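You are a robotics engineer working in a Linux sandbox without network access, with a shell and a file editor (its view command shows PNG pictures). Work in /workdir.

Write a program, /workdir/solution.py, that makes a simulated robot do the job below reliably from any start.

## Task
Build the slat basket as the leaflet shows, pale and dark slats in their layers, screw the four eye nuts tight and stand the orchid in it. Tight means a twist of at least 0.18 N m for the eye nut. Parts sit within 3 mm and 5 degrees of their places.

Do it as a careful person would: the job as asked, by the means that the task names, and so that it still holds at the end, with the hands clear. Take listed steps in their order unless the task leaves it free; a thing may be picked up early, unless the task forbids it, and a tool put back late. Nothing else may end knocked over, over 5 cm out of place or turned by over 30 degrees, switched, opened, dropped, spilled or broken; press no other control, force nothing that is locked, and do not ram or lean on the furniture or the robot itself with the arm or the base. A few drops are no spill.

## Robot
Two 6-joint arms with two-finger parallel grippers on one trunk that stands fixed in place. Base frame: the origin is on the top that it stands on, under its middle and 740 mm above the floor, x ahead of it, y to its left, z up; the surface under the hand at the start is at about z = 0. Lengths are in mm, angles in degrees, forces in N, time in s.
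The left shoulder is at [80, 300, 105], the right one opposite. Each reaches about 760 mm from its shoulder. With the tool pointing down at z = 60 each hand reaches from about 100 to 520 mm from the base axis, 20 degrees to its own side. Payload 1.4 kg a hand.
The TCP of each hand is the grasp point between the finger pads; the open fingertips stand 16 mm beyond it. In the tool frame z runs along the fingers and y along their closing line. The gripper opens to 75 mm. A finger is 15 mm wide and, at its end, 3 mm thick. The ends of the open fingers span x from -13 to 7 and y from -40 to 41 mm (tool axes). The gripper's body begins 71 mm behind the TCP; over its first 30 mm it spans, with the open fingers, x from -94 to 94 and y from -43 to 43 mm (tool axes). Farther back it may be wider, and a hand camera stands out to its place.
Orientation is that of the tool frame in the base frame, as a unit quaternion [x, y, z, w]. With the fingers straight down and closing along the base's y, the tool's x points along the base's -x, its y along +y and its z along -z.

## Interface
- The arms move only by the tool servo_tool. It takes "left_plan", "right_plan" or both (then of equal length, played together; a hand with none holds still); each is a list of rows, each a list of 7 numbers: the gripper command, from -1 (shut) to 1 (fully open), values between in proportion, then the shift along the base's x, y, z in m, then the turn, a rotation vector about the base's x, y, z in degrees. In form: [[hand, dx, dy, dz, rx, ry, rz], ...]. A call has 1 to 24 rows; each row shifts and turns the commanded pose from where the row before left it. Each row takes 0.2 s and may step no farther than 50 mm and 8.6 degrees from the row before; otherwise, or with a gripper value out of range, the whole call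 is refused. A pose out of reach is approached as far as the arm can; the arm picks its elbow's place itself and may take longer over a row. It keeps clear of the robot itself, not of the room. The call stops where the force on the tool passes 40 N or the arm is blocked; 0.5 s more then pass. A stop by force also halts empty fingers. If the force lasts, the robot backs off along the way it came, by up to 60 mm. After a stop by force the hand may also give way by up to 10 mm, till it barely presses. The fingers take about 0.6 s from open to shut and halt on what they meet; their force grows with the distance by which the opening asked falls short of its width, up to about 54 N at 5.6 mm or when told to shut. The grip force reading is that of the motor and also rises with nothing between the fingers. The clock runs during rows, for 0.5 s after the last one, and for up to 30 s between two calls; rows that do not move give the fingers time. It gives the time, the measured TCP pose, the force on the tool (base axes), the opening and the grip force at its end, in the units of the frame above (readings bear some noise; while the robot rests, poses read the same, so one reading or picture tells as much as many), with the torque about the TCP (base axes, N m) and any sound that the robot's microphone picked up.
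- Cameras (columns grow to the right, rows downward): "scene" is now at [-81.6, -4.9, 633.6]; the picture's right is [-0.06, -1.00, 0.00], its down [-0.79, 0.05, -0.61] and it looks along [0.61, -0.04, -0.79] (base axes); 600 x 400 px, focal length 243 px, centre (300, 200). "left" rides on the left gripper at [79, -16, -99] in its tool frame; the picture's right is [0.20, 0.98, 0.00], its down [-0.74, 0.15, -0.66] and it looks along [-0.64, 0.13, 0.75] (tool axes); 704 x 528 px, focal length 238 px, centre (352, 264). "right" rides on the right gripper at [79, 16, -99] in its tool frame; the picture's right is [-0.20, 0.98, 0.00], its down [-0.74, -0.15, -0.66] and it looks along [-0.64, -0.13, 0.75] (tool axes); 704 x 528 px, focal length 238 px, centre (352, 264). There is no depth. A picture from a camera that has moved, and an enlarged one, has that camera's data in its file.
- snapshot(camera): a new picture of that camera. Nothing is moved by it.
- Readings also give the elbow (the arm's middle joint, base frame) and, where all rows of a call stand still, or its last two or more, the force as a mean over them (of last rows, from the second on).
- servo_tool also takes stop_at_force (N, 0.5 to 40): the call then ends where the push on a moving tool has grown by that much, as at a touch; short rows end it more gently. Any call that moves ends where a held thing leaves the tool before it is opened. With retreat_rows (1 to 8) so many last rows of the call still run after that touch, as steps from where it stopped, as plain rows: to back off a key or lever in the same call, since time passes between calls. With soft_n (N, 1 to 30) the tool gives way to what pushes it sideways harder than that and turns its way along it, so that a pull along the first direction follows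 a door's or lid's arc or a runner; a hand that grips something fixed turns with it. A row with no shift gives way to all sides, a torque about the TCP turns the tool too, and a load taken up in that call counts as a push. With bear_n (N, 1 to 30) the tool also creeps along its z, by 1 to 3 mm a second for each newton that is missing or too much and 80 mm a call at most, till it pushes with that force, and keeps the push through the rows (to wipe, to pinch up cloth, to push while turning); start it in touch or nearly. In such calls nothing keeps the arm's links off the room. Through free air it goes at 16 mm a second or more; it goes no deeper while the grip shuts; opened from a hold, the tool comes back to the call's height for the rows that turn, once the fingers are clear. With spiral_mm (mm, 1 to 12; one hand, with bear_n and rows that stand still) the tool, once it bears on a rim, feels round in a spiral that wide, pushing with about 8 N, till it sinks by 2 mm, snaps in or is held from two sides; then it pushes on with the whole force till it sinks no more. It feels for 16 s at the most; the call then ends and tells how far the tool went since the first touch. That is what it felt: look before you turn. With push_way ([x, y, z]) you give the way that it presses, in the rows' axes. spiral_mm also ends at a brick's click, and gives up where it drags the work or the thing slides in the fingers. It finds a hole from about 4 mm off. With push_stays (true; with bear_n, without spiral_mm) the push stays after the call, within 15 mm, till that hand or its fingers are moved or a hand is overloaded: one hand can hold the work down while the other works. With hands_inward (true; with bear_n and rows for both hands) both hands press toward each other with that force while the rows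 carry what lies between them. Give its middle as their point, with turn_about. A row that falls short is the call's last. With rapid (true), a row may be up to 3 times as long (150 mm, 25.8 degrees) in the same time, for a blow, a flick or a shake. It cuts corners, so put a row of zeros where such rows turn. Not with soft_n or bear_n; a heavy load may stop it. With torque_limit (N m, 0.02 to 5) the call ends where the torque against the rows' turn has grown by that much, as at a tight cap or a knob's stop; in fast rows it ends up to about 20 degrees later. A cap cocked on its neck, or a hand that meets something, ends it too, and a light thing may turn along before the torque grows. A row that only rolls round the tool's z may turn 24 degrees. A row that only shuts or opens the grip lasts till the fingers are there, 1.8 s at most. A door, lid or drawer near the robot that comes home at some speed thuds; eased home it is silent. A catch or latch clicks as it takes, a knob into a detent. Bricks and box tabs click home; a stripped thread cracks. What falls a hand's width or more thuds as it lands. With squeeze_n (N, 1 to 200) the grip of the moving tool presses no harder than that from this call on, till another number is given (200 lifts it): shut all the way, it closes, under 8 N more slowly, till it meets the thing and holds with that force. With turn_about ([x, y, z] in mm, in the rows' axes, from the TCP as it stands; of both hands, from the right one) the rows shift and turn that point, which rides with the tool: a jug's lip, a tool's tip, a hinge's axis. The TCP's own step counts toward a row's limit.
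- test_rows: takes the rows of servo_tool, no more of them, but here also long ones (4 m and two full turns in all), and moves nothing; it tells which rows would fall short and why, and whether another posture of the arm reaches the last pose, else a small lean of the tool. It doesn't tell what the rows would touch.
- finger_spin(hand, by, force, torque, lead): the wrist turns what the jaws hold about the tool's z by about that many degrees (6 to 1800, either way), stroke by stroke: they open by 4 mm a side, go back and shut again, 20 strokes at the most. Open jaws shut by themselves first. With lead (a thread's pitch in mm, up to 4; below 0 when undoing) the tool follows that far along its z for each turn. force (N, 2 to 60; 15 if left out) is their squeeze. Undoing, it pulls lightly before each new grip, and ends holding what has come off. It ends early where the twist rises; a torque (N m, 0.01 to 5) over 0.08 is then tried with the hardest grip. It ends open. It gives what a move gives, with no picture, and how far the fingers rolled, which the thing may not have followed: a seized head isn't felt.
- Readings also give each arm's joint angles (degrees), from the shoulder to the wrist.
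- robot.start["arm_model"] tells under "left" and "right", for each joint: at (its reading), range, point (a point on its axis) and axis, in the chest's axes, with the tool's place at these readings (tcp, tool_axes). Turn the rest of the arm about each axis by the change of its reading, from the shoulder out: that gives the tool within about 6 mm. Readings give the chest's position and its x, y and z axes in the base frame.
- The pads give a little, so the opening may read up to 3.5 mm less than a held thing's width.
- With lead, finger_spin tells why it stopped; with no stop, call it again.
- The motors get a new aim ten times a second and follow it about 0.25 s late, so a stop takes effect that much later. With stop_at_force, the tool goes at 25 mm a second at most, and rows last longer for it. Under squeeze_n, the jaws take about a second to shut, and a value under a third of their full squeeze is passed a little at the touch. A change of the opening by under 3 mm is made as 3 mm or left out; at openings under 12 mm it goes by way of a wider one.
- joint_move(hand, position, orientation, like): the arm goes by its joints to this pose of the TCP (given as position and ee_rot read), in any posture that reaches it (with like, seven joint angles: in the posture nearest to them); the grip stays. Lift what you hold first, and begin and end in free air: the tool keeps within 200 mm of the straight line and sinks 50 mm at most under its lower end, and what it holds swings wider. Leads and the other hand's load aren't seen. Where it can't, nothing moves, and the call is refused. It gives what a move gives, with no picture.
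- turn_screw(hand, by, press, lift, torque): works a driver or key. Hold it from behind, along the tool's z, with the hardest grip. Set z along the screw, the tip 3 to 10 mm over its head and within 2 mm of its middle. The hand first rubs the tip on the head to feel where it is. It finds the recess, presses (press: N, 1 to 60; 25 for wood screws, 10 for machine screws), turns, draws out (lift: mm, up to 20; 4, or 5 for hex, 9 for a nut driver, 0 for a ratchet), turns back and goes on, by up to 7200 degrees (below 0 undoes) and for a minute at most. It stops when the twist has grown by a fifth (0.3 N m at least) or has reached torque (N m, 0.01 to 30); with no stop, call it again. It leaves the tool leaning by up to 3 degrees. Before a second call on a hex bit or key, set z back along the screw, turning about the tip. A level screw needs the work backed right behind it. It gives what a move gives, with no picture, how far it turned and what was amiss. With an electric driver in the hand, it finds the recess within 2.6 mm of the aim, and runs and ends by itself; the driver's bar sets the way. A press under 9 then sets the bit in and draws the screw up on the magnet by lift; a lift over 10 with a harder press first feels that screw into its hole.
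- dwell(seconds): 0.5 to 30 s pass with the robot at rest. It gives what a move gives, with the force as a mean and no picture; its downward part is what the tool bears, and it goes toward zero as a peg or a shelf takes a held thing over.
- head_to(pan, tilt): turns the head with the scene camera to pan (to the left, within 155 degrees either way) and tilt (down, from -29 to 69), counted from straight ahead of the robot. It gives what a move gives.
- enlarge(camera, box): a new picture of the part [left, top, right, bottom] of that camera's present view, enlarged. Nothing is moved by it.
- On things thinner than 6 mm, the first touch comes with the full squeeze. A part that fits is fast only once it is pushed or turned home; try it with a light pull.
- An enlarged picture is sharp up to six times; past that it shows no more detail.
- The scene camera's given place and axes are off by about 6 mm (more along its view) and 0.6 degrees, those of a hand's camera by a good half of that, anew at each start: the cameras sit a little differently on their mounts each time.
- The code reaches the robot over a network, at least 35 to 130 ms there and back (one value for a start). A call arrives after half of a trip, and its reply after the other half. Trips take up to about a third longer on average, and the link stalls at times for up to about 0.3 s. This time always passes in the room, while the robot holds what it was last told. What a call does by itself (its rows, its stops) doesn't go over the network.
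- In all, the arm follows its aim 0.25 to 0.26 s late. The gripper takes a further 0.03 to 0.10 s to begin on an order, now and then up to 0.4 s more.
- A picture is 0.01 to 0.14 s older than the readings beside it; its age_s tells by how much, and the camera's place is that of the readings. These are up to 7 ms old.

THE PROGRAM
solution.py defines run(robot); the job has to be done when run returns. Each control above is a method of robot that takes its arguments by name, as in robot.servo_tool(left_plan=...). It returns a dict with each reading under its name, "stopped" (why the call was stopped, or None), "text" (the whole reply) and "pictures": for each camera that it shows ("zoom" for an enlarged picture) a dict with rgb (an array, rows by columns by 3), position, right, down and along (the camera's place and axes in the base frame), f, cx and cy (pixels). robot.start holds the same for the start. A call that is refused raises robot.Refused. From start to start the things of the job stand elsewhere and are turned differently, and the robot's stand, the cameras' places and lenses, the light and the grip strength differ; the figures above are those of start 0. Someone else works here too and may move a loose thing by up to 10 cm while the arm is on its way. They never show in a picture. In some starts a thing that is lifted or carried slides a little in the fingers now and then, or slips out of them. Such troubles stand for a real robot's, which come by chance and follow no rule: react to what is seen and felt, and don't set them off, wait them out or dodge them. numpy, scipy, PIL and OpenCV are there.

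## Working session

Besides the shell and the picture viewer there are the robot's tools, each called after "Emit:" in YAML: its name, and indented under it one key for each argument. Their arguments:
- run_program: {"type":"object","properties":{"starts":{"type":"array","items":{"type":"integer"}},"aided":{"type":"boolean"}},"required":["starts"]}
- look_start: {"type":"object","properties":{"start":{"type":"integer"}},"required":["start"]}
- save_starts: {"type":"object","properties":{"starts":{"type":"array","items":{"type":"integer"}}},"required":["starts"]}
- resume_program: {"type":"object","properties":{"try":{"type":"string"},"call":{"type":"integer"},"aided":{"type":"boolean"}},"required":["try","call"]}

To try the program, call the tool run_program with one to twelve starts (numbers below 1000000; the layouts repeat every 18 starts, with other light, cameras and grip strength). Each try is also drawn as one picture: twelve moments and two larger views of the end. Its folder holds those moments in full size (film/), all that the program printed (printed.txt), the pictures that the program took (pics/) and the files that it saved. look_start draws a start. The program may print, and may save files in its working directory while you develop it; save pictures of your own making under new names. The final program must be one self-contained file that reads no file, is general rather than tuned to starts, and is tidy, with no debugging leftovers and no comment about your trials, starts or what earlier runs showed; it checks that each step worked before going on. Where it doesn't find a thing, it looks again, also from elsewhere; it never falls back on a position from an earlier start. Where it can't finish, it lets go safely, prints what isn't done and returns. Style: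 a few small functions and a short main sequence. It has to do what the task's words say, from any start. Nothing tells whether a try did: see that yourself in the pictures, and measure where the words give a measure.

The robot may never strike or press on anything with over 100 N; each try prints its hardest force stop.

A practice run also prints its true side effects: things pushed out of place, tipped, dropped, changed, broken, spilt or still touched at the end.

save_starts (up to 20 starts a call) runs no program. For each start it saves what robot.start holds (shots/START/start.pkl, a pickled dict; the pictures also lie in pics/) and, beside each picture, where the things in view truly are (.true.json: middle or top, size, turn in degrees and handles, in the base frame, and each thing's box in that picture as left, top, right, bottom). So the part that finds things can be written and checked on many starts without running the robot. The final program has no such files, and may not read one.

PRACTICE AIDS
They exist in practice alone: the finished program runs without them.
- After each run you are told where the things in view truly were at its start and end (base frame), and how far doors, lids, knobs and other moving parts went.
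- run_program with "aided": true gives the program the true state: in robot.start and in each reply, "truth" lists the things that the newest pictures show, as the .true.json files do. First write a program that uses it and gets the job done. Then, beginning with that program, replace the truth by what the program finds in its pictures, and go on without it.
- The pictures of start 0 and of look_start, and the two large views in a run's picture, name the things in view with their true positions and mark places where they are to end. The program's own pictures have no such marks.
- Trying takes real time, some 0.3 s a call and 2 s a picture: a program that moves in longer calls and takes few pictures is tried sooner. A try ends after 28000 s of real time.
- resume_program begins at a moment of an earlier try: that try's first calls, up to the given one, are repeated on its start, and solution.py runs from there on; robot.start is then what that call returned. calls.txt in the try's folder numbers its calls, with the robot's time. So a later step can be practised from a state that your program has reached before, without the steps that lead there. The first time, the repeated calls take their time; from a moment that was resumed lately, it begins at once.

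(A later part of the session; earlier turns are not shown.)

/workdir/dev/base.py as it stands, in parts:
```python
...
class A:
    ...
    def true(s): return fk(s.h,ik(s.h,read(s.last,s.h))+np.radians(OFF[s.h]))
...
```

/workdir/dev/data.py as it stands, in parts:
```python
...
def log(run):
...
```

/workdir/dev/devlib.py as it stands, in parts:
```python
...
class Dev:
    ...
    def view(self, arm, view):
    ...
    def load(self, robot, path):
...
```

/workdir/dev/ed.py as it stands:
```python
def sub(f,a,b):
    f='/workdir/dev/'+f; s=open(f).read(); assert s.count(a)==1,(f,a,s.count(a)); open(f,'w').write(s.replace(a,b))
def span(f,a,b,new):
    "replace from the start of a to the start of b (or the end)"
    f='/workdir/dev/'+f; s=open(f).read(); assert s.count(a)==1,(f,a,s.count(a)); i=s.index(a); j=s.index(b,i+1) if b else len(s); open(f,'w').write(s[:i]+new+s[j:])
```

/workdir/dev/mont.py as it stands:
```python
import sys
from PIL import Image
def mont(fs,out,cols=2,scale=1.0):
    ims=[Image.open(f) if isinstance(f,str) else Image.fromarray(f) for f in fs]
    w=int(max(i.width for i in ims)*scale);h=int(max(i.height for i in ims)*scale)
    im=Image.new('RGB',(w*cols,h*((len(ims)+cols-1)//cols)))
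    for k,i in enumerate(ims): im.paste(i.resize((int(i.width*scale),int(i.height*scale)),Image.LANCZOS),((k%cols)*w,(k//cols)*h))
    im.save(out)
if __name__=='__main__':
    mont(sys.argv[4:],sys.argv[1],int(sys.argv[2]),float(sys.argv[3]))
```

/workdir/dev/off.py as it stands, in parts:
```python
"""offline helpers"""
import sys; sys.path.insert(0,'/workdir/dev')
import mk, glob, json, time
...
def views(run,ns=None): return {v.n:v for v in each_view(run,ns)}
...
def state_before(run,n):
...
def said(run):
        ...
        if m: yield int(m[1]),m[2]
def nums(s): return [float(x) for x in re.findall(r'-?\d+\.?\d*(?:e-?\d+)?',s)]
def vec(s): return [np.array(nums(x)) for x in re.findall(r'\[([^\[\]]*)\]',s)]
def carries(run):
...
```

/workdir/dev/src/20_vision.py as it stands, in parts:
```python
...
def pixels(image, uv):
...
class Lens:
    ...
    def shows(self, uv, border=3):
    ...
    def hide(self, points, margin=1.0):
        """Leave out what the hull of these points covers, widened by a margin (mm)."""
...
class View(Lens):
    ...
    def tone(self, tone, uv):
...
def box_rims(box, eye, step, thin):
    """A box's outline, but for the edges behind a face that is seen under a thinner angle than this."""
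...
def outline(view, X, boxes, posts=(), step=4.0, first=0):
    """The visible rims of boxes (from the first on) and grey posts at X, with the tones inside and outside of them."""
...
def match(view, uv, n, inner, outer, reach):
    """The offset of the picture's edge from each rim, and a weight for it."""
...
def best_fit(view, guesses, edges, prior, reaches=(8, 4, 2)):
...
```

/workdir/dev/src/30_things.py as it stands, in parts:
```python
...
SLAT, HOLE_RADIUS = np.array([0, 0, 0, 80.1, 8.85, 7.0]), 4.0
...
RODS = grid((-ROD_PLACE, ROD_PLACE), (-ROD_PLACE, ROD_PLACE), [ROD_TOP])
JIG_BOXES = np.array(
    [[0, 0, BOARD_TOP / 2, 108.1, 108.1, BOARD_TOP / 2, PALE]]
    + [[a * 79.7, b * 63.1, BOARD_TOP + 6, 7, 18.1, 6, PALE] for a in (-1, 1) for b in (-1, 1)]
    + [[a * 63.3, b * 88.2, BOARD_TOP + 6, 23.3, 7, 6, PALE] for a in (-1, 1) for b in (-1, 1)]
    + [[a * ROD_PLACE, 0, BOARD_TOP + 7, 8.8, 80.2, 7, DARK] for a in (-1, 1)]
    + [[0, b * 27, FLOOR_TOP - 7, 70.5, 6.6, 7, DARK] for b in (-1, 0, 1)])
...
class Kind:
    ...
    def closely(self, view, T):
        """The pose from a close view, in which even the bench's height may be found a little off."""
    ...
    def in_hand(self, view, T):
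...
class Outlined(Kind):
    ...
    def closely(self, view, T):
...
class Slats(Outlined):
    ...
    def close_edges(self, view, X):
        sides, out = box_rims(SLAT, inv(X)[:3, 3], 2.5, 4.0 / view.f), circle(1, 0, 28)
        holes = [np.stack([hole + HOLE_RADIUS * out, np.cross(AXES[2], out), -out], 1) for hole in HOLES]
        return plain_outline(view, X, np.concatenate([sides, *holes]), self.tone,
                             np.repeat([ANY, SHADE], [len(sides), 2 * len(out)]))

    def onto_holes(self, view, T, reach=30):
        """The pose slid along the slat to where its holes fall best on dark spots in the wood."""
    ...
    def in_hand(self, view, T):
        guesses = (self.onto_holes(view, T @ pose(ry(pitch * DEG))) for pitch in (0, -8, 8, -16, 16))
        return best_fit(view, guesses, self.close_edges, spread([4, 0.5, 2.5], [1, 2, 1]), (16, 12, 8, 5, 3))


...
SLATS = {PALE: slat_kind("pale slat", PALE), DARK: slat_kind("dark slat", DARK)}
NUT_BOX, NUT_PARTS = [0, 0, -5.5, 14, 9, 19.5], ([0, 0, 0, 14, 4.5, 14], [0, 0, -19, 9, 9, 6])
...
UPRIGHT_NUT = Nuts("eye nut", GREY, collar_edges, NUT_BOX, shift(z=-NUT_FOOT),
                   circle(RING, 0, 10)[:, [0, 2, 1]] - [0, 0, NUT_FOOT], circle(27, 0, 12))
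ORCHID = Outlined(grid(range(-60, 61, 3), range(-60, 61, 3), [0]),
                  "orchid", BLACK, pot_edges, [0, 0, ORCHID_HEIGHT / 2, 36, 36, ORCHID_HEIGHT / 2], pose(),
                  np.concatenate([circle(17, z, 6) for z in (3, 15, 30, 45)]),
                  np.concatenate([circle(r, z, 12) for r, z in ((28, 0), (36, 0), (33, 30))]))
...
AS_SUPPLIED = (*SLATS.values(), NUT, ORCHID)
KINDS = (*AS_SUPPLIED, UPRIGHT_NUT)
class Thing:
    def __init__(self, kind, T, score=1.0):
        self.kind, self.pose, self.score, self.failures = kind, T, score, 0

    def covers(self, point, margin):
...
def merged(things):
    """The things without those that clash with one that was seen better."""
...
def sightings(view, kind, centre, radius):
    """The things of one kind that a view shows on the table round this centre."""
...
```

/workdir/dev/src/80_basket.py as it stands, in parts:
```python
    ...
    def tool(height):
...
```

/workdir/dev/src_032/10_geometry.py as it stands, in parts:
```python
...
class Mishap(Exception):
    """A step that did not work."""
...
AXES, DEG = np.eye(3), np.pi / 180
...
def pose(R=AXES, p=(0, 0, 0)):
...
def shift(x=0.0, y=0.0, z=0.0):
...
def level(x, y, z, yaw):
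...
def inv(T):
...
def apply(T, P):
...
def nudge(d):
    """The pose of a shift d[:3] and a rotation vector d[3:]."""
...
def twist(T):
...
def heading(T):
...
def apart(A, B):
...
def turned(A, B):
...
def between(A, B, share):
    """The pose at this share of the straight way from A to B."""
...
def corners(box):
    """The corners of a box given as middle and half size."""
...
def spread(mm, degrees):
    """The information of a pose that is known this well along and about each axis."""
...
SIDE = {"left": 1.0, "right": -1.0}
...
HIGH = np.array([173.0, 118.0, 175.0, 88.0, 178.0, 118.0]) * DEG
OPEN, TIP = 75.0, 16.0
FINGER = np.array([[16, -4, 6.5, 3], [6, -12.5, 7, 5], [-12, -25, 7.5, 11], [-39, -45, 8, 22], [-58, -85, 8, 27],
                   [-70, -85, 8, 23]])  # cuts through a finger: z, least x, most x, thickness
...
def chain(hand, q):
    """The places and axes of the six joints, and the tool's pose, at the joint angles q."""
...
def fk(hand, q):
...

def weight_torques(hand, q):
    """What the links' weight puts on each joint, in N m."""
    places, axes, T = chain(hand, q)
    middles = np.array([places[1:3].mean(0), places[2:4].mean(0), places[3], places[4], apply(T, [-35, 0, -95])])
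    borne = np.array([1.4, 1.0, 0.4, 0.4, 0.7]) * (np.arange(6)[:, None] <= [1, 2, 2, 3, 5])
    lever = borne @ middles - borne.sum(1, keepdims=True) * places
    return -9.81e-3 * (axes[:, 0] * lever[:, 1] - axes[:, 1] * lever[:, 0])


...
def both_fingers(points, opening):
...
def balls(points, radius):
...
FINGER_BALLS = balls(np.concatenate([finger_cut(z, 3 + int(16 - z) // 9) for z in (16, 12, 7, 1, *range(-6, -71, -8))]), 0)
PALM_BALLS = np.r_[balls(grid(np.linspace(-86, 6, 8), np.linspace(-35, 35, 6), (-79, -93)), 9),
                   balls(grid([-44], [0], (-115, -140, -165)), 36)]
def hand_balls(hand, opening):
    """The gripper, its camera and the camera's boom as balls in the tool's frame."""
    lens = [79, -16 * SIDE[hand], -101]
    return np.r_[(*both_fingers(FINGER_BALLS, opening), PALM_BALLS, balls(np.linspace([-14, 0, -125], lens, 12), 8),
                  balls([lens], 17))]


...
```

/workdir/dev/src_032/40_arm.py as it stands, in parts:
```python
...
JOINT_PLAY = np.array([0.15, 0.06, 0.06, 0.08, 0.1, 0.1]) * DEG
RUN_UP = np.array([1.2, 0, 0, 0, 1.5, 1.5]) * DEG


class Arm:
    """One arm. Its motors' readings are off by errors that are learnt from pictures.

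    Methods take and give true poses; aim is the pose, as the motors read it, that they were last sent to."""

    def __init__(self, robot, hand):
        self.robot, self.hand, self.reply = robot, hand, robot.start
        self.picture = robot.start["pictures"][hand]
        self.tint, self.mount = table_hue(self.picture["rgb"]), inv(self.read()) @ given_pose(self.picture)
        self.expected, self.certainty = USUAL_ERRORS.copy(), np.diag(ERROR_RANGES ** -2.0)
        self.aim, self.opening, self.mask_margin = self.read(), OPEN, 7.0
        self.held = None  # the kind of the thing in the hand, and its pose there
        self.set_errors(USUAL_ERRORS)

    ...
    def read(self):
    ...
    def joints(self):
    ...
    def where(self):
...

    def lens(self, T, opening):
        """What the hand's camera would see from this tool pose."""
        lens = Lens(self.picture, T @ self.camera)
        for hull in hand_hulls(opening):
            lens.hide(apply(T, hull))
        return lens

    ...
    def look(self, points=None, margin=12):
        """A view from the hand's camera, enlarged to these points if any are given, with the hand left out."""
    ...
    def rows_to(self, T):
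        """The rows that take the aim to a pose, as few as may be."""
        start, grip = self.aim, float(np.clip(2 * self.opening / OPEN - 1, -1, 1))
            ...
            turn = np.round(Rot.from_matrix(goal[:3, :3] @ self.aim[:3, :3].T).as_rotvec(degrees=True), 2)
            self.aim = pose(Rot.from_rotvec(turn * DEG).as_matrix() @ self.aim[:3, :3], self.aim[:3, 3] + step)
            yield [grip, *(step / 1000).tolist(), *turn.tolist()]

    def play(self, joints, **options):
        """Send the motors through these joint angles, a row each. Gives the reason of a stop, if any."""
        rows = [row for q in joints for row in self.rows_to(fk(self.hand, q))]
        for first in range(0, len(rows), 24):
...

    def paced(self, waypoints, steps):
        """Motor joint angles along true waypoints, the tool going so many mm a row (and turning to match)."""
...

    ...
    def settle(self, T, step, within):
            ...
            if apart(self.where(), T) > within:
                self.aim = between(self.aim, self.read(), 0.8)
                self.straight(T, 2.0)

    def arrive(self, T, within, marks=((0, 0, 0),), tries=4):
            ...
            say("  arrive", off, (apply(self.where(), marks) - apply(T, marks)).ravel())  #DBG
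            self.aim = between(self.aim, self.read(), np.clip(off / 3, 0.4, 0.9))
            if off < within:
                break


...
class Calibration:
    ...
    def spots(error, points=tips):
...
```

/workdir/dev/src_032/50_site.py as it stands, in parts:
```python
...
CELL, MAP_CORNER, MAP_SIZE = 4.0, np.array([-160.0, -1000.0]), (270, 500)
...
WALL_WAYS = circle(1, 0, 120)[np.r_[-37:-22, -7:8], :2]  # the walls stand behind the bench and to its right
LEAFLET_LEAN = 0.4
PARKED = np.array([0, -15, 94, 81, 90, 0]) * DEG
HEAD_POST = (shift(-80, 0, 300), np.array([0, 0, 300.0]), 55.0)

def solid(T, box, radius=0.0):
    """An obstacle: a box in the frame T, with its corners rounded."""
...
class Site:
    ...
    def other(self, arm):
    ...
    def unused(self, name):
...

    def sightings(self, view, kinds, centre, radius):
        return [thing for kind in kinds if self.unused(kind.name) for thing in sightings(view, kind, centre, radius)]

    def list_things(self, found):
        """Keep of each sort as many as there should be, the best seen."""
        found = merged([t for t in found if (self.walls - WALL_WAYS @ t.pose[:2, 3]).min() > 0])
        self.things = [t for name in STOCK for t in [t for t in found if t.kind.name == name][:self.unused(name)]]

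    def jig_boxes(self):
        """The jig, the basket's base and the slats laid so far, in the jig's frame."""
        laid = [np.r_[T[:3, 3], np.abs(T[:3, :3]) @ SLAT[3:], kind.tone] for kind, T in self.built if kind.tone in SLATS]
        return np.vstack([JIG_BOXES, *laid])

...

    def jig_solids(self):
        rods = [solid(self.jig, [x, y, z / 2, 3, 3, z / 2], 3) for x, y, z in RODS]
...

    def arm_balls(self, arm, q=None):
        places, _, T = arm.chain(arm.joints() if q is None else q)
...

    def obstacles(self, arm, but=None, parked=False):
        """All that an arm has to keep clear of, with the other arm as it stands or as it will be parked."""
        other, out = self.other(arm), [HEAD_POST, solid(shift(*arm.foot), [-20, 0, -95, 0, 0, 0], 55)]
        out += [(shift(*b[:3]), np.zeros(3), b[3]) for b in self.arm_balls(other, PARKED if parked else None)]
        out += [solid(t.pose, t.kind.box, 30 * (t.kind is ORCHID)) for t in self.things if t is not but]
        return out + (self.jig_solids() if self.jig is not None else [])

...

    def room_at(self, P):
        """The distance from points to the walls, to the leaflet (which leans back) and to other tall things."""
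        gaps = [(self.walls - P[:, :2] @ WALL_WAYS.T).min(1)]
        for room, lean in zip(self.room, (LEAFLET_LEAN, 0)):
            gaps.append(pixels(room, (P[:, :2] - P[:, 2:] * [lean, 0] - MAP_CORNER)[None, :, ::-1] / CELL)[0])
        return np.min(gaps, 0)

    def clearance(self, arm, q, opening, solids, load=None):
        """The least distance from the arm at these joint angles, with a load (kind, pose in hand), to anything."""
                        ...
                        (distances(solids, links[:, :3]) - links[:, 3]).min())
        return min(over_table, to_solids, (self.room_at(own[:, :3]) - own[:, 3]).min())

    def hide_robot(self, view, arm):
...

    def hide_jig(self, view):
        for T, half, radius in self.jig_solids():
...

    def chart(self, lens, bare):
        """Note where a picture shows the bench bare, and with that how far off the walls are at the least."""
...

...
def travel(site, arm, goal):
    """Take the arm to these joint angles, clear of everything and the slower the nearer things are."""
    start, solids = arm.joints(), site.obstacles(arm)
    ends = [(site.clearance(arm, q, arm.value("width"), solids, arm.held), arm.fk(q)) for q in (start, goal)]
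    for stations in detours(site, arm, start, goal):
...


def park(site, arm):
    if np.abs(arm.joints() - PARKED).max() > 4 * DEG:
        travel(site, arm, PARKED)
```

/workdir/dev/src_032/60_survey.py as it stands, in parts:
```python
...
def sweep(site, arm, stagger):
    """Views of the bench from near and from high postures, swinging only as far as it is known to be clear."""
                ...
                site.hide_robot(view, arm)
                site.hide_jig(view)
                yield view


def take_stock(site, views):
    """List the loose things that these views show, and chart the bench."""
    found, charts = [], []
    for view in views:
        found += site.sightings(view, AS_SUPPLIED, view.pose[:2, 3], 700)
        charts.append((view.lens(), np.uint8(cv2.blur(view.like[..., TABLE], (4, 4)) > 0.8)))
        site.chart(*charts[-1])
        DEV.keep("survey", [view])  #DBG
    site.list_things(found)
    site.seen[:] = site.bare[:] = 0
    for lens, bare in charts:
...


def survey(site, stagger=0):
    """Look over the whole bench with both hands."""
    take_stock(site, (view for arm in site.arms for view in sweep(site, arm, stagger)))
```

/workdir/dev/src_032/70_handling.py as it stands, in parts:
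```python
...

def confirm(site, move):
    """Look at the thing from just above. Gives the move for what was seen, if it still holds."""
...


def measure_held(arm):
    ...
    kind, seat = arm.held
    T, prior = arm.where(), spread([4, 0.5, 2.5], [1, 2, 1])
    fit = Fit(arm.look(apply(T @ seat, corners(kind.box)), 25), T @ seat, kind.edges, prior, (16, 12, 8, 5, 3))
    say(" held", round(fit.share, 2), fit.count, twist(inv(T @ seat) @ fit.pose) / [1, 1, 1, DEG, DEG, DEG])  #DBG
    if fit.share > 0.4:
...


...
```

```bash
cd /workdir/dev; cat > /tmp/e.py <<'E'
import sys; sys.path.insert(0,'/workdir/dev')
from ed import *
sub('src/30_things.py','box_rims(SLAT, inv(X)[:3, 3], 2.5, 4.0 / view.f)','box_rims(SLAT, inv(X)[:3, 3], 2.5, 2.0 / view.f)')
sub('src/30_things.py','''        guesses = (self.onto_holes(view, T @ pose(ry(pitch * DEG))) for pitch in (0, -8, 8, -16, 16))
        return best_fit(view, guesses, self.close_edges, spread([4, 0.5, 2.5], [1, 2, 1]), (16, 12, 8, 5, 3))
''','''        fits = [Fit(view, self.onto_holes(view, T @ pose(ry(pitch * DEG))), self.close_edges,
                    spread([4, 0.3, 2.5], [0.5, 3, 0.3]), (16, 12, 8, 5, 3)) for pitch in (0, -8, 8, -16, 16)]
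        return max(fits, key=lambda fit: fit.count * (fit.share - 0.5))
''')
E
python3 /tmp/e.py; cat > /tmp/lying.py <<'E'
import sys; sys.path.insert(0,'/workdir/dev')
from off import *
C=pickle.load(open('/tmp/carries.pkl','rb'));E=[];LOG={}
for o in C:
    run=f"032_start{o['s']}";c=o['c'];kind=SLATS[c['kind']]
    if run not in LOG: LOG={run:log(run)};S=list(said(run))
    L=LOG[run];nv=max(n for n,name,kw,r in L if name=='note:view' and n<o['z']);V=views(run,(nv,o['z']));v,z=V[nv],V[o['z']]
    site=state_before(run,nv);arm=site.arms[c['hand']=='right'];npick=max(n for n,l in S if l.startswith(' pick') and n<o['z'])
    arm.reply=[r for n,name,kw,r in L if n==npick and name=='servo_tool'][0]
    seat=inv(z.tool)@kind.in_hand(z,z.tool@c['nominal']).pose;true=arm.where()@seat
    g=level(*true[:2,3],7,heading(true));site.hide_jig(v);row=[]
    for d in (-18,0,18):
        row.append(twist(inv(true)@kind.closely(v,g@shift(d,1,0)))[:3])
    E.append(row);row=np.array(row)
    if np.abs(row[:,0]).max()>3.5: print(o['s'],nv,row.round(1).tolist(),'old',twist(inv(seat)@c['nominal'])[0].round(1))
E=np.array(E);print(np.median(E,0),E.std(0))
E
python3 /tmp/lying.py
```

```text
20 458 [[-4.0, -0.2, 0.1], [-4.0, -0.2, 0.1], [-4.0, -0.2, 0.1]] old -4.2
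22 317 [[-5.1, -0.3, 2.1], [-5.1, -0.3, 2.1], [-5.1, -0.3, 2.1]] old -2.9
23 184 [[-4.1, -0.2, 1.2], [-4.1, -0.2, 1.2], [-4.1, -0.2, 1.2]] old -4.7
[[-0.24 -0.06 -0.56]
 [-0.24 -0.06 -0.56]
 [-0.24 -0.06 -0.56]] [[1.53 0.56 0.84]
 [1.53 0.56 0.84]
 [1.53 0.56 0.84]]
```

```bash
cd /workdir/dev; cat > /tmp/a.py <<'E'
import sys; sys.path.insert(0,'/workdir/dev')
from off import *
from collections import Counter
C=Counter();ex={};lag=[]
for f in sorted(glob.glob('/workdir/runs/*/log.pkl')):
    run=f.split('/')[-2]
    try: L=log(run)
    except Exception as e: continue
    for n,name,kw,r in L:
        if name=='servo_tool':
            for l in r.get('text','').split('\n'):
                if re.match(r'(time|left_|right_|chest|head|truth)',l) or 'joints allow' in l: continue
                k=re.sub(r'-?\d+\.?\d*','#',l).replace('left','H').replace('right','H')[:170];C[k]+=1;ex[k]=(run,n)
for k,c in C.most_common(30): print(c,ex[k],k)
E
python3 /tmp/a.py
```

```text
72 ('032_start24', 540) H hand out of reach, approached as far as the arm can: row # (row #: the arm would meet the robot's body; short by # mm and # degrees)
52 ('006_start7', 188) stops so far: #
21 ('032_start24', 567) H hand out of reach, approached as far as the arm can: row # (row #: joint # at its end (# is at the shoulder); short by # mm and # degrees)
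8 ('032_start19', 881) stopped in row # (H hand): the torque grew by the amount asked; the commanded pose is now the measured one
7 ('032_start19', 386) the H forearm leant on something, up to # N
5 ('032_start23', 193) H hand out of reach, approached as far as the arm can: row # (row #: the arm would meet the other arm; short by # mm and # degrees)
1 ('006_start7', 93) stopped in row # (H hand): the arm was blocked (forearm on something outside); the commanded pose is now the measured one
1 ('007_start0', 40) stopped in row # (H hand): the force on the tool changed by as much as was asked; the commanded pose now lies on the row's line, as far along as the tool got
1 ('025_start0', 634) stopped in row # (H hand): the held thing H the tool; the commanded pose is now the measured one
1 ('027_start0', 507) the H tool went since the first touch: [#, #, #]
```

```bash
cd /workdir/dev; awk -F'[][ ]' '$2>599 && $2<1175' ../runs/032_start19/say.txt | grep -E "touch |held|pick|move|tight|stroke 0|stroke 1 " | cut -c1-150 | head -75
```

```text
[607 1328s 1283r]  pick right [ 0.02 -0.66 -0.25] 27.0
[614 1348s 1296r] move eye nut right 0.26 [ 363.71 -309.72] [ 301.61 -166.17  153.8 ] [-2.57 11.26] 24.0 5.4 True
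[623 1366s 1310r]  pick right [-0.52 -0.3  -0.92] 5.4
[625 1369s 1315r]  held 0.92 40 [ 1.54 -0.16 -0.04  0.11 -0.12 -0.  ]
[635 1392s 1339r]   touch [-5.26  1.59  0.  ] [[ 1.13  1.38 -1.97]] [-2.1 -0.9  4.5]
[640 1402s 1351r]   touch [0. 0. 0.] [[-0.88  1.87 -5.31]] [-0.9  0.8  2.8]
[641 1406s 1357r]   stroke 0 0.0 89.15 [-1.7   0.   -0.26] [-2.2 -0.7  0.9] [-0.04 -0.28  0.01] 5.4 False
[645 1415s 1365r]   stroke 1 -0.85 89.25 [ 0.2   0.02 -0.54] [-1.   0.  -0.1] [-0.16 -0.1   0.06] 27.0 False
[735 1610s 1545r]  tight 2032.55 0.58
[737 1613s 1548r] move eye nut right 0.79 [ 640.09 -402.31] [ 363.71 -309.72   25.  ] [0.   3.18] 45.0 27.0 True
[746 1633s 1557r]  pick right [-0.95 -0.29 -1.3 ] 27.0
[754 1657s 1573r] move eye nut right 0.27 [ 363.71 -309.72] [302.12 -42.18 153.8 ] [-2.57 11.26] 24.0 5.4 True
[763 1676s 1584r]  pick right [ 0.36 -0.05 -0.34] 5.4
[765 1679s 1587r]  held 0.95 40 [ 1.09 -0.27 -0.58 -0.12  0.03 -0.  ]
[775 1704s 1610r]   touch [-5.5  -0.09  0.  ] [[0.8  1.6  1.24]] [-1.5 -0.7  3.6]
[784 1721s 1627r]   touch [0. 0. 0.] [[-0.4   1.74 -1.93]] [-1.5 -0.9  3.3]
[785 1725s 1632r]   stroke 0 0.0 88.95 [-1.69  0.65  0.76] [-1.2 -0.9 -0.8] [-0.1  -0.2   0.04] 5.4 False
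[789 1734s 1639r]   stroke 1 -1.05 89.12 [-1.46  0.78  0.82] [-2.  -1.2  0.1] [-0.11 -0.08  0.07] 27.0 False
[885 1942s 1865r]  tight 2222.37 0.59
[887 1945s 1872r] move eye nut right 4.02 [ 442.74 -227.47] [ 363.71 -309.72    5.3 ] [ 0.03 -2.5 ] 10.0 27.0 False
[897 1972s 1885r]  pick right [-0.22 -0.19 -1.75] 28.8
[904 1990s 1897r] move eye nut right 0.59 [ 363.71 -309.72] [ 363.71 -309.72   25.  ] [0.   3.18] 45.0 27.0 True
[911 2002s 1903r]  pick right [ 0.7  -0.87  0.01] 27.0
[918 2021s 1916r] move eye nut right 0.48 [ 363.71 -309.72] [ 425.61 -166.69  153.8 ] [-2.57 11.26] 24.0 5.4 True
[926 2038s 1924r]  pick right [ 1.2  -0.23  1.27] 5.4
[928 2041s 1927r]  held 0.98 40 [-0.13 -0.13 -1.97  0.23 -0.29  0.  ]
[937 2062s 1948r]   touch [-4.97  2.36  0.  ] [[ 0.96  0.94 -1.26]] [-1.8  0.   2.6]
[946 2080s 1966r]   touch [0. 0. 0.] [[ 0.73  0.2  -2.89]] [-0.5  2.   2.4]
[951 2090s 1979r]   touch [0.77 1.63 0.  ] [[ 1.16  0.21 -2.68]] [-2.7  0.1  0.7]
[956 2100s 1990r]   touch [-1.02  1.48  0.  ] [[ 1.81  0.35 -2.64]] [-1.8 -1.1  1. ]
[965 2117s 2010r]   touch [-1.79 -0.14  0.  ] [[ 3.02  0.85 -2.52]] [-1.   0.   1.9]
[970 2127s 2025r]   touch [-0.77 -1.63  0.  ] [[1.97 1.43 0.45]] [-2.9  0.2  2.6]
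[975 2137s 2036r]   touch [ 1.02 -1.48  0.  ] [[1.8  0.62 1.14]] [-5.1 -0.8 -0.2]
[984 2154s 2054r]   touch [1.79 0.14 0.  ] [[-1.57  0.85 -2.67]] [-1.1  0.6  1.5]
[989 2165s 2069r]   touch [0. 0. 0.] [[ 0.22  1.21 -2.13]] [-0.1  0.8  3. ]
[997 2180s 2088r]   touch [1.46 3.07 0.  ] [[0.98 0.98 1.04]] [-1.7 -0.1  2.8]
[1004 2194s 2104r]   touch [-0.62  3.34  0.  ] [[ 0.84 -0.6  -2.72]] [-1.5  0.   2.6]
[1009 2204s 2118r]   touch [-2.47  2.34  0.  ] [[ 2.47  0.63 -2.12]] [-2.7 -0.5  0.9]
[1018 2221s 2136r]   touch [-3.37  0.44  0.  ] [[0.9  1.35 1.04]] [-1.6  0.   2.6]
[1023 2231s 2149r]   touch [-2.99 -1.63  0.  ] [[1.94 1.39 1.44]] [-0.7 -0.7  2.6]
[1029 2243s 2163r]   touch [-1.46 -3.07  0.  ] [[0.27 1.88 1.26]] [-2.6 -0.7  2.3]
[1038 2261s 2186r]   touch [ 0.62 -3.34  0.  ] [[1.52 1.58 0.98]] [-2.2 -0.3  2.3]
[1043 2271s 2197r]   touch [ 2.47 -2.34  0.  ] [[2.02 0.71 1.7 ]] [-5.8 -1.3  0.3]
[1052 2289s 2214r]   touch [ 3.37 -0.44  0.  ] [[1.38 1.6  1.14]] [-3.4 -0.6  1.8]
[1058 2301s 2226r]   touch [2.99 1.63 0.  ] [[1.43 1.5  2.7 ]] [-0.9 -0.2  4.8]
[1065 2315s 2241r]   touch [0.77 1.63 0.  ] [[-0.42 -0.27 -1.65]] [-1.9 -0.7  1.6]
[1071 2327s 2254r]   touch [-1.31  1.24  0.  ] [[ 0.9   1.72 -1.57]] [4.  1.3 5.3]
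[1077 2339s 2268r]   touch [-1.58 -0.86  0.  ] [[ 1.18  1.99 -1.59]] [-1.8 -1.1  1. ]
[1086 2356s 2286r]   touch [ 0.33 -1.77  0.  ] [[0.82 0.52 2.43]] [2.9 0.8 6.4]
[1091 2366s 2298r]   touch [ 1.78 -0.23  0.  ] [[0.95 1.46 1.9 ]] [-4.9 -1.6  1.6]
[1098 2380s 2314r]   touch [2.15 4.52 0.  ] [[0.8  1.37 5.41]] [-1.7  0.1  4.9]
[1103 2390s 2328r]   touch [-0.03  5.    0.  ] [[0.63 1.9  5.18]] [-2.8 -0.8  3.7]
[1110 2404s 2342r]   touch [-2.19  4.49  0.  ] [[0.69 1.29 5.  ]] [-2.7  0.4  4.8]
[1115 2415s 2354r]   touch [-3.93  3.1   0.  ] [[0.54 0.91 5.2 ]] [-2.9 -0.8  4.9]
[1120 2425s 2365r]   touch [-4.88  1.09  0.  ] [[1.64 0.47 4.89]] [-5.9 -0.8  2.1]
[1126 2438s 2379r]   touch [-4.87 -1.14  0.  ] [[1.15 1.61 5.03]] [-3.1 -0.2  4.8]
[1132 2450s 2392r]   touch [-3.89 -3.14  0.  ] [[0.81 2.04 4.96]] [-7.  -1.4  3. ]
[1137 2460s 2404r]   touch [-2.15 -4.52  0.  ] [[0.53 1.78 4.57]] [-3.  -0.5  4.2]
[1142 2471s 2416r]   touch [ 0.03 -5.    0.  ] [[0.61 2.44 4.62]] [ 1.2 -1.1  6.9]
[1147 2481s 2427r]   touch [ 2.19 -4.49  0.  ] [[0.49 1.49 4.94]] [-5.6 -0.9  3.2]
[1152 2492s 2437r]   touch [ 3.93 -3.1   0.  ] [[-0.34  0.88  4.84]] [-2.8 -1.1  4.6]
[1158 2504s 2450r]   touch [ 4.88 -1.09  0.  ] [[0.74 0.97 5.21]] [-2.6  0.1  4.4]
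[1163 2514s 2461r]   touch [4.87 1.14 0.  ] [[0.65 1.16 4.86]] [-2.8 -0.1  4.3]
[1168 2525s 2472r]   touch [3.89 3.14 0.  ] [[1.03 1.33 4.96]] [-5.5 -1.   2.6]
```

```bash
cd /workdir/dev; cat > /tmp/e.py <<'E'
import sys; sys.path.insert(0,'/workdir/dev')
from ed import *
f='src/10_geometry.py'
sub(f,'''def weight_torques(hand, q):''','''def camera_gap(hand, q):
    """How far the hand's camera is from where the robot keeps it off its own upper arm."""
    places, _, T = chain(hand, q)
    return np.linalg.norm(np.linspace(places[1], places[2], 12) - apply(T, LENS[hand]), axis=1).min() - 80


def weight_torques(hand, q):''')
sub(f,'''OPEN, TIP = 75.0, 16.0
''','''OPEN, TIP, LENS = 75.0, 16.0, {hand: [79, -16 * side, -101] for hand, side in SIDE.items()}
''')
sub(f,'''    lens = [79, -16 * SIDE[hand], -101]
    return np.r_[(*both_fingers(FINGER_BALLS, opening), PALM_BALLS, balls(np.linspace([-14, 0, -125], lens, 12), 8),
                  balls([lens], 17))]
''','''    boom = np.linspace([-14, 0, -125], LENS[hand], 12)
    return np.r_[(*both_fingers(FINGER_BALLS, opening), PALM_BALLS, balls(boom, 8), balls(boom[-1:], 17))]
''')
f='src/40_arm.py'
sub(f,'''    Methods take and give true poses; aim is the pose, as the motors read it, that they were last sent to."""''',
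'''    Methods take and give true poses. As the motors read poses, sent is their command, and aim is where
    it is expected to take them against friction."""''')
sub(f,'''        self.aim, self.opening, self.mask_margin = self.read(), OPEN, 7.0
''','''        self.aim = self.sent = self.read()
        self.opening, self.mask_margin, self.parked = OPEN, 7.0, PARKED
''')
sub(f,'''RUN_UP = np.array([1.2, 0, 0, 0, 1.5, 1.5]) * DEG
''','''RUN_UP = np.array([1.2, 0, 0, 0, 1.5, 1.5]) * DEG
PARKED = np.array([0, -15, 94, 81, 90, 0]) * DEG
''')
sub(f,'''    def lens(self, T, opening):''','''    def camera_gap(self, q):
        return camera_gap(self.hand, q - DEG * self.errors[:6]) if q[2] > 110 * DEG else np.inf

    def lens(self, T, opening):''')
sub(f,'''            self.aim = pose(Rot.from_rotvec(turn * DEG).as_matrix() @ self.aim[:3, :3], self.aim[:3, 3] + step)
''','''            self.aim, self.sent = (pose(Rot.from_rotvec(turn * DEG).as_matrix() @ X[:3, :3], X[:3, 3] + step)
                                   for X in (self.aim, self.sent))
''')
span(f,'''        rows = [row for q in joints for row''','''    def paced(''','''        rows = (row for q in joints for row in self.rows_to(fk(self.hand, q)))
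        while some := list(itertools.islice(rows, 24)):
            self.reply = self.robot.servo_tool(**{self.hand + "_plan": some}, **options)
            if self.reply["stopped"] or "out of reach" in self.reply["text"]:
                self.aim = self.sent = self.read()
                say("stop", self.hand, self.reply["stopped"] or [l for l in self.reply["text"].split("\\n") if "out of reach" in l])  #DBG
                return self.reply["stopped"] or "its way is out of reach"
            if "leant" in self.reply["text"]: say("LEANT", [l for l in self.reply["text"].split("\\n") if "leant" in l])  #DBG
        return None

    def make_up(self, share):
        """From now on send the motors farther by this share of what they lag behind."""
        if apart(self.sent, self.read()) > 16:
            raise Mishap(f"the {self.hand} arm is held up")
        self.aim = between(self.aim, self.read(), share)

    def start_afresh(self):
        """In free air: stop making up for any lag, and notice where the robot has cut the command short."""
        if apart(self.sent, self.read()) > 10 or turned(self.sent, self.read()) > 3 * DEG:
            say("RESYNC", apart(self.sent, self.read()), turned(self.sent, self.read()) / DEG)  #DBG
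            self.sent = self.read()
        self.aim = self.sent

''')
sub(f,'''                self.aim = between(self.aim, self.read(), 0.8)
''','''                self.make_up(0.8)
''')
sub(f,'''            self.aim = between(self.aim, self.read(), np.clip(off / 3, 0.4, 0.9))
''','''            self.make_up(np.clip(off / 3, 0.4, 0.9))
''')
f='src/50_site.py'
sub(f,'''PARKED = np.array([0, -15, 94, 81, 90, 0]) * DEG
''','')
sub(f,'''LEAFLET_LEAN = 0.4
''','''LEAFLET_LEAN, GUARD = 0.4, 35.0  # the robot keeps its arms this much farther apart than they are wide
''')
sub(f,'''        out += [(shift(*b[:3]), np.zeros(3), b[3]) for b in self.arm_balls(other, PARKED if parked else None)]
''','''        out += [(shift(*b[:3]), np.zeros(3), b[3] + GUARD) for b in self.arm_balls(other, other.parked if parked else None)]
''')
span(f,'''    def room_at(self, P):''','''    def clearance(self''','''    def room_at(self, P):
        """The distance from points to the walls, to the leaflet, which leans back, and to plants, which spread upward."""
        leaflet, plants = (pixels(room, (P[:, :2] - P[:, 2:] * [lean, 0] - MAP_CORNER)[None, :, ::-1] / CELL)[0]
                           for room, lean in zip(self.room, (LEAFLET_LEAN, 0)))
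        leaves = np.interp(P[:, 2], (70, 200, 330, 430), (0, 100, 100, 0))
        return np.min([(self.walls - P[:, :2] @ WALL_WAYS.T).min(1), leaflet, plants - leaves], 0)

''')
sub(f,'''        return min(over_table, to_solids, (self.room_at(own[:, :3]) - own[:, 3]).min())
''','''        return min(over_table, to_solids, (self.room_at(own[:, :3]) - own[:, 3]).min(), arm.camera_gap(q))
''')
span(f,'''    def jig_solids(self):''','''    def arm_balls(self''','''    def jig_metal(self):
        rods = [solid(self.jig, [x, y, z / 2, 3, 3, z / 2], 3) for x, y, z in RODS]
        return rods + [solid(self.jig @ T, box, 3) for kind, T in self.built if kind is UPRIGHT_NUT for box in NUT_PARTS]

    def jig_solids(self):
        orchid = [solid(self.jig @ T, kind.box) for kind, T in self.built if kind is ORCHID]
        return [solid(self.jig, box) for box in self.jig_boxes()] + self.jig_metal() + orchid

''')
span(f,'''    def sightings(self, view, kinds, centre, radius):''','''    def list_things(''','''    def sightings(self, view, kinds, centre, radius):
        """The loose things in a view. The jig's wood is hidden only after the nuts, which show well against it."""
        found = []
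        for metal, solids in ((True, self.jig_metal()), (False, self.jig_solids())):
            for T, half, rounding in solids:
                view.hide(apply(T, corners(np.r_[0, 0, 0, half + rounding])), 2)
            for kind in kinds:
                if (kind.tone == GREY) == metal and self.unused(kind.name):
                    found += sightings(view, kind, centre, radius)
        return [thing for thing in found if np.abs(inv(self.jig) @ thing.pose)[:2, 3].max() > JIG_BOXES[0, 3] - 5]

''')
span(f,'''    def hide_jig(self, view):''','''    def chart(self''','')
sub(f,'''    start, solids = arm.joints(), site.obstacles(arm)
''','''    arm.start_afresh()
    start, solids = arm.joints(), site.obstacles(arm)
''')
span(f,'''def park(site, arm):''',None,'''def park(site, arm):
    if np.abs(arm.joints() - arm.parked).max() > 4 * DEG:
        travel(site, arm, arm.parked)


def choose_parking(site, arm):
    """Park the arm as far outward as there is room."""
    for azimuth in range(10, 51, 10):
        q = np.r_[-azimuth * DEG, PARKED[1:]]
        if site.clearance(arm, q, OPEN, [HEAD_POST]) < 40:
            break
        arm.parked = q
''')
f='src/30_things.py'
sub(f,'''        self.kind, self.pose, self.score, self.failures = kind, T, score, 0
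''','''        self.kind, self.pose, self.score, self.failures, self.stays_free = kind, T, score, 0, False

    def is_gone(self, view):
        """Whether a view shows the bare bench in its place."""
        uv = view.spots(apply(self.pose @ inv(self.kind.rest), self.kind.inside))
        return np.mean(view.shows(uv) * (view.tone(TABLE, uv) > 0.6)) > 0.6
''')
f='src/60_survey.py'
sub(f,'''                site.hide_jig(view)
''','')
span(f,'''def take_stock(site, views):''','''        charts.append(''','''def take_stock(site, views):
    """List the loose things that these views show, and chart the bench."""
    found, charts, kinds = [], [], KINDS if site.things else AS_SUPPLIED
    for view in views:
        found += site.sightings(view, kinds, view.pose[:2, 3], 700)
        site.things = [thing for thing in site.things if not thing.is_gone(view)]
''')
sub(f,'''    site.list_things(found)
''','''    site.list_things(found + site.things)
''')
sub(f,'''    take_stock(site, (view for arm in site.arms for view in sweep(site, arm, stagger)))
''','''    take_stock(site, (view for arm in site.arms for view in sweep(site, arm, stagger)))
    for arm in site.arms:
        choose_parking(site, arm)
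''')
f='src/70_handling.py'
span(f,'''    site.hide_jig(view)
''','''def confirm(site, move):''','''    found, kept = merged(site.sightings(view, KINDS, centre, 170)), []
    say("  seen", [(t.kind.name[:4] + "^" * (t.kind is UPRIGHT_NUT), t.pose[:2, 3].round().tolist(), round(float(t.score), 2)) for t in found])  #DBG
    for old in site.things:
        same = [t for t in found if t.kind.name == old.kind.name and apart(t.pose, old.pose) < 22]
        for thing in same:
            thing.failures, thing.stays_free, thing.score = old.failures, old.stays_free, max(thing.score, old.score)
        if not same and not old.is_gone(view):
            kept.append(old)
    site.list_things(found + kept)


''')
sub(f,'''    T, prior = arm.where(), spread([4, 0.5, 2.5], [1, 2, 1])
    fit = Fit(arm.look(apply(T @ seat, corners(kind.box)), 25), T @ seat, kind.edges, prior, (16, 12, 8, 5, 3))
''','''    T = arm.where()
    fit = kind.in_hand(arm.look(apply(T @ seat, corners(kind.box)), 25), T @ seat)
''')
E
python3 /tmp/e.py; grep -n "hide_jig\|PARKED" src/*.py | cut -c1-120; ls ../runs/012_start*/state* ../runs/013_start*/state* | tr '\n' ' '
```

```text
src/40_arm.py:15:PARKED = np.array([0, -15, 94, 81, 90, 0]) * DEG
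src/40_arm.py:30:        self.opening, self.mask_margin, self.parked = OPEN, 7.0, PARKED
src/50_site.py:220:        q = np.r_[-azimuth * DEG, PARKED[1:]]
src/60_survey.py:12:    for goal in (posture(arm, azimuth, 10, 22), posture(arm, azimuth, -15, 20), PARKED):
../runs/012_start0/state_survey_140.pkl ../runs/012_start13/state_survey_140.pkl ../runs/012_start2/state_survey_140.pkl ../runs/012_start4/state_survey_140.pkl ../runs/012_start7/state_survey_124.pkl ../runs/012_start8/state_survey_140.pkl ../runs/013_start1/state_survey_140.pkl ../runs/013_start11/state_survey_140.pkl ../runs/013_start14/state_survey_140.pkl ../runs/013_start3/state_survey_140.pkl 
```

```bash
cd /workdir/dev; cat > /tmp/a.py <<'E'
import sys; sys.path.insert(0,'/workdir/dev')
from off import *
R_=[]
for s in range(19,24):
    run=f'032_start{s}';S=list(said(run))
    for i,(n,l) in enumerate(S):
        if l.startswith('DONE lay slat'):
            site=state_before(run,n);m,ls=S[i-1];assert ls.startswith(' sight')
            v=views(run,(m,))[m];jt,bt=[x*[1,1,1,DEG,DEG,DEG] for x in vec(ls)];B=site.jig@nudge(jt)@nudge(bt)
            boxes=site.jig_boxes();row=[]
            for dz in (0,6,-6,14):
                b=boxes.copy();b[-1,2]+=dz
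                f=Fit(v,B,lambda view,X:outline(view,X,b,first=len(b)-1),spread(.7,.3),(3,2));row+=[f.share]
            R_.append(row+[f.count])
            if row[0]<.7 or max(row[1:])>row[0]-.2: print(s,l,np.round(R_[-1],2))
print(np.percentile(R_,[0,10,50,90,100],axis=0))
E
python3 /tmp/a.py
```

```text
19 DONE lay slat 4 [ 0.68  0.56  0.09  0.42 26.  ]
19 DONE lay slat 5 [ 0.8   0.68  0.77  0.59 44.  ]
19 DONE lay slat 6 [ 0.82  0.68  0.77  0.62 40.  ]
19 DONE lay slat 7 [ 0.61  0.5   0.56  0.14 36.  ]
19 DONE lay slat 9 [ 0.52  0.52  0.57  0.   20.  ]
19 DONE lay slat 10 [ 0.4   0.38  0.    0.04 24.  ]
19 DONE lay slat 11 [ 0.92  0.72  0.56  0.09 46.  ]
19 DONE lay slat 12 [ 0.92  0.71  0.79  0.03 29.  ]
19 DONE lay slat 13 [ 0.72  0.58  0.73  0.   28.  ]
19 DONE lay slat 14 [ 0.55  0.31  0.57  0.   32.  ]
20 DONE lay slat 1 [ 0.    0.58  0.    0.38 16.  ]
20 DONE lay slat 2 [ 0.    0.55  0.    0.38 13.  ]
20 DONE lay slat 3 [ 0.36  0.12  0.21  0.05 19.  ]
20 DONE lay slat 4 [ 0.38  0.31  0.2   0.17 29.  ]
20 DONE lay slat 5 [ 0.66  0.63  0.7   0.12 43.  ]
20 DONE lay slat 6 [ 0.68  0.64  0.68  0.57 37.  ]
20 DONE lay slat 7 [ 0.72  0.56  0.56  0.   41.  ]
20 DONE lay slat 8 [ 0.55  0.52  0.61  0.04 25.  ]
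20 DONE lay slat 9 [ 0.48  0.38  0.33  0.07 27.  ]
20 DONE lay slat 10 [ 0.38  0.32  0.4   0.   24.  ]
20 DONE lay slat 11 [ 0.71  0.62  0.26  0.17 46.  ]
21 DONE lay slat 2 [ 0.73  0.54  0.75  0.47 17.  ]
21 DONE lay slat 4 [ 0.95  0.73  0.78  0.7  23.  ]
21 DONE lay slat 5 [ 0.82  0.72  0.79  0.61 41.  ]
21 DONE lay slat 6 [ 0.82  0.72  0.82  0.62 39.  ]
21 DONE lay slat 7 [ 0.74  0.58  0.67  0.07 27.  ]
21 DONE lay slat 8 [ 0.71  0.61  0.7   0.46 24.  ]
21 DONE lay slat 9 [ 0.48  0.4   0.52  0.12 25.  ]
21 DONE lay slat 10 [ 0.54  0.44  0.58  0.31 29.  ]
22 DONE lay slat 2 [ 0.88  0.58  1.    0.56 16.  ]
22 DONE lay slat 3 [ 0.56  0.36  0.    0.   13.  ]
22 DONE lay slat 4 [ 0.41  0.36  0.5   0.36 25.  ]
22 DONE lay slat 5 [ 0.82  0.67  0.79  0.6  42.  ]
22 DONE lay slat 6 [ 0.78  0.68  0.79  0.6  40.  ]
22 DONE lay slat 7 [ 0.69  0.58  0.71  0.03 32.  ]
22 DONE lay slat 8 [ 0.83  0.59  0.68  0.   24.  ]
22 DONE lay slat 9 [ 0.65  0.52  0.64  0.48 25.  ]
22 DONE lay slat 10 [ 0.62  0.61  0.69  0.55 29.  ]
22 DONE lay slat 13 [ 0.69  0.64  0.7   0.02 43.  ]
23 DONE lay slat 2 [ 0.    0.5   0.    0.46 13.  ]
23 DONE lay slat 3 [ 0.5   0.36  0.    0.   13.  ]
[[ 0.    0.12  0.    0.   13.  ]
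 [ 0.39  0.36  0.    0.   13.3 ]
 [ 0.72  0.58  0.56  0.24 25.  ]
 [ 0.93  0.71  0.79  0.59 41.9 ]
 [ 1.    0.73  1.    0.7  46.  ]]
```

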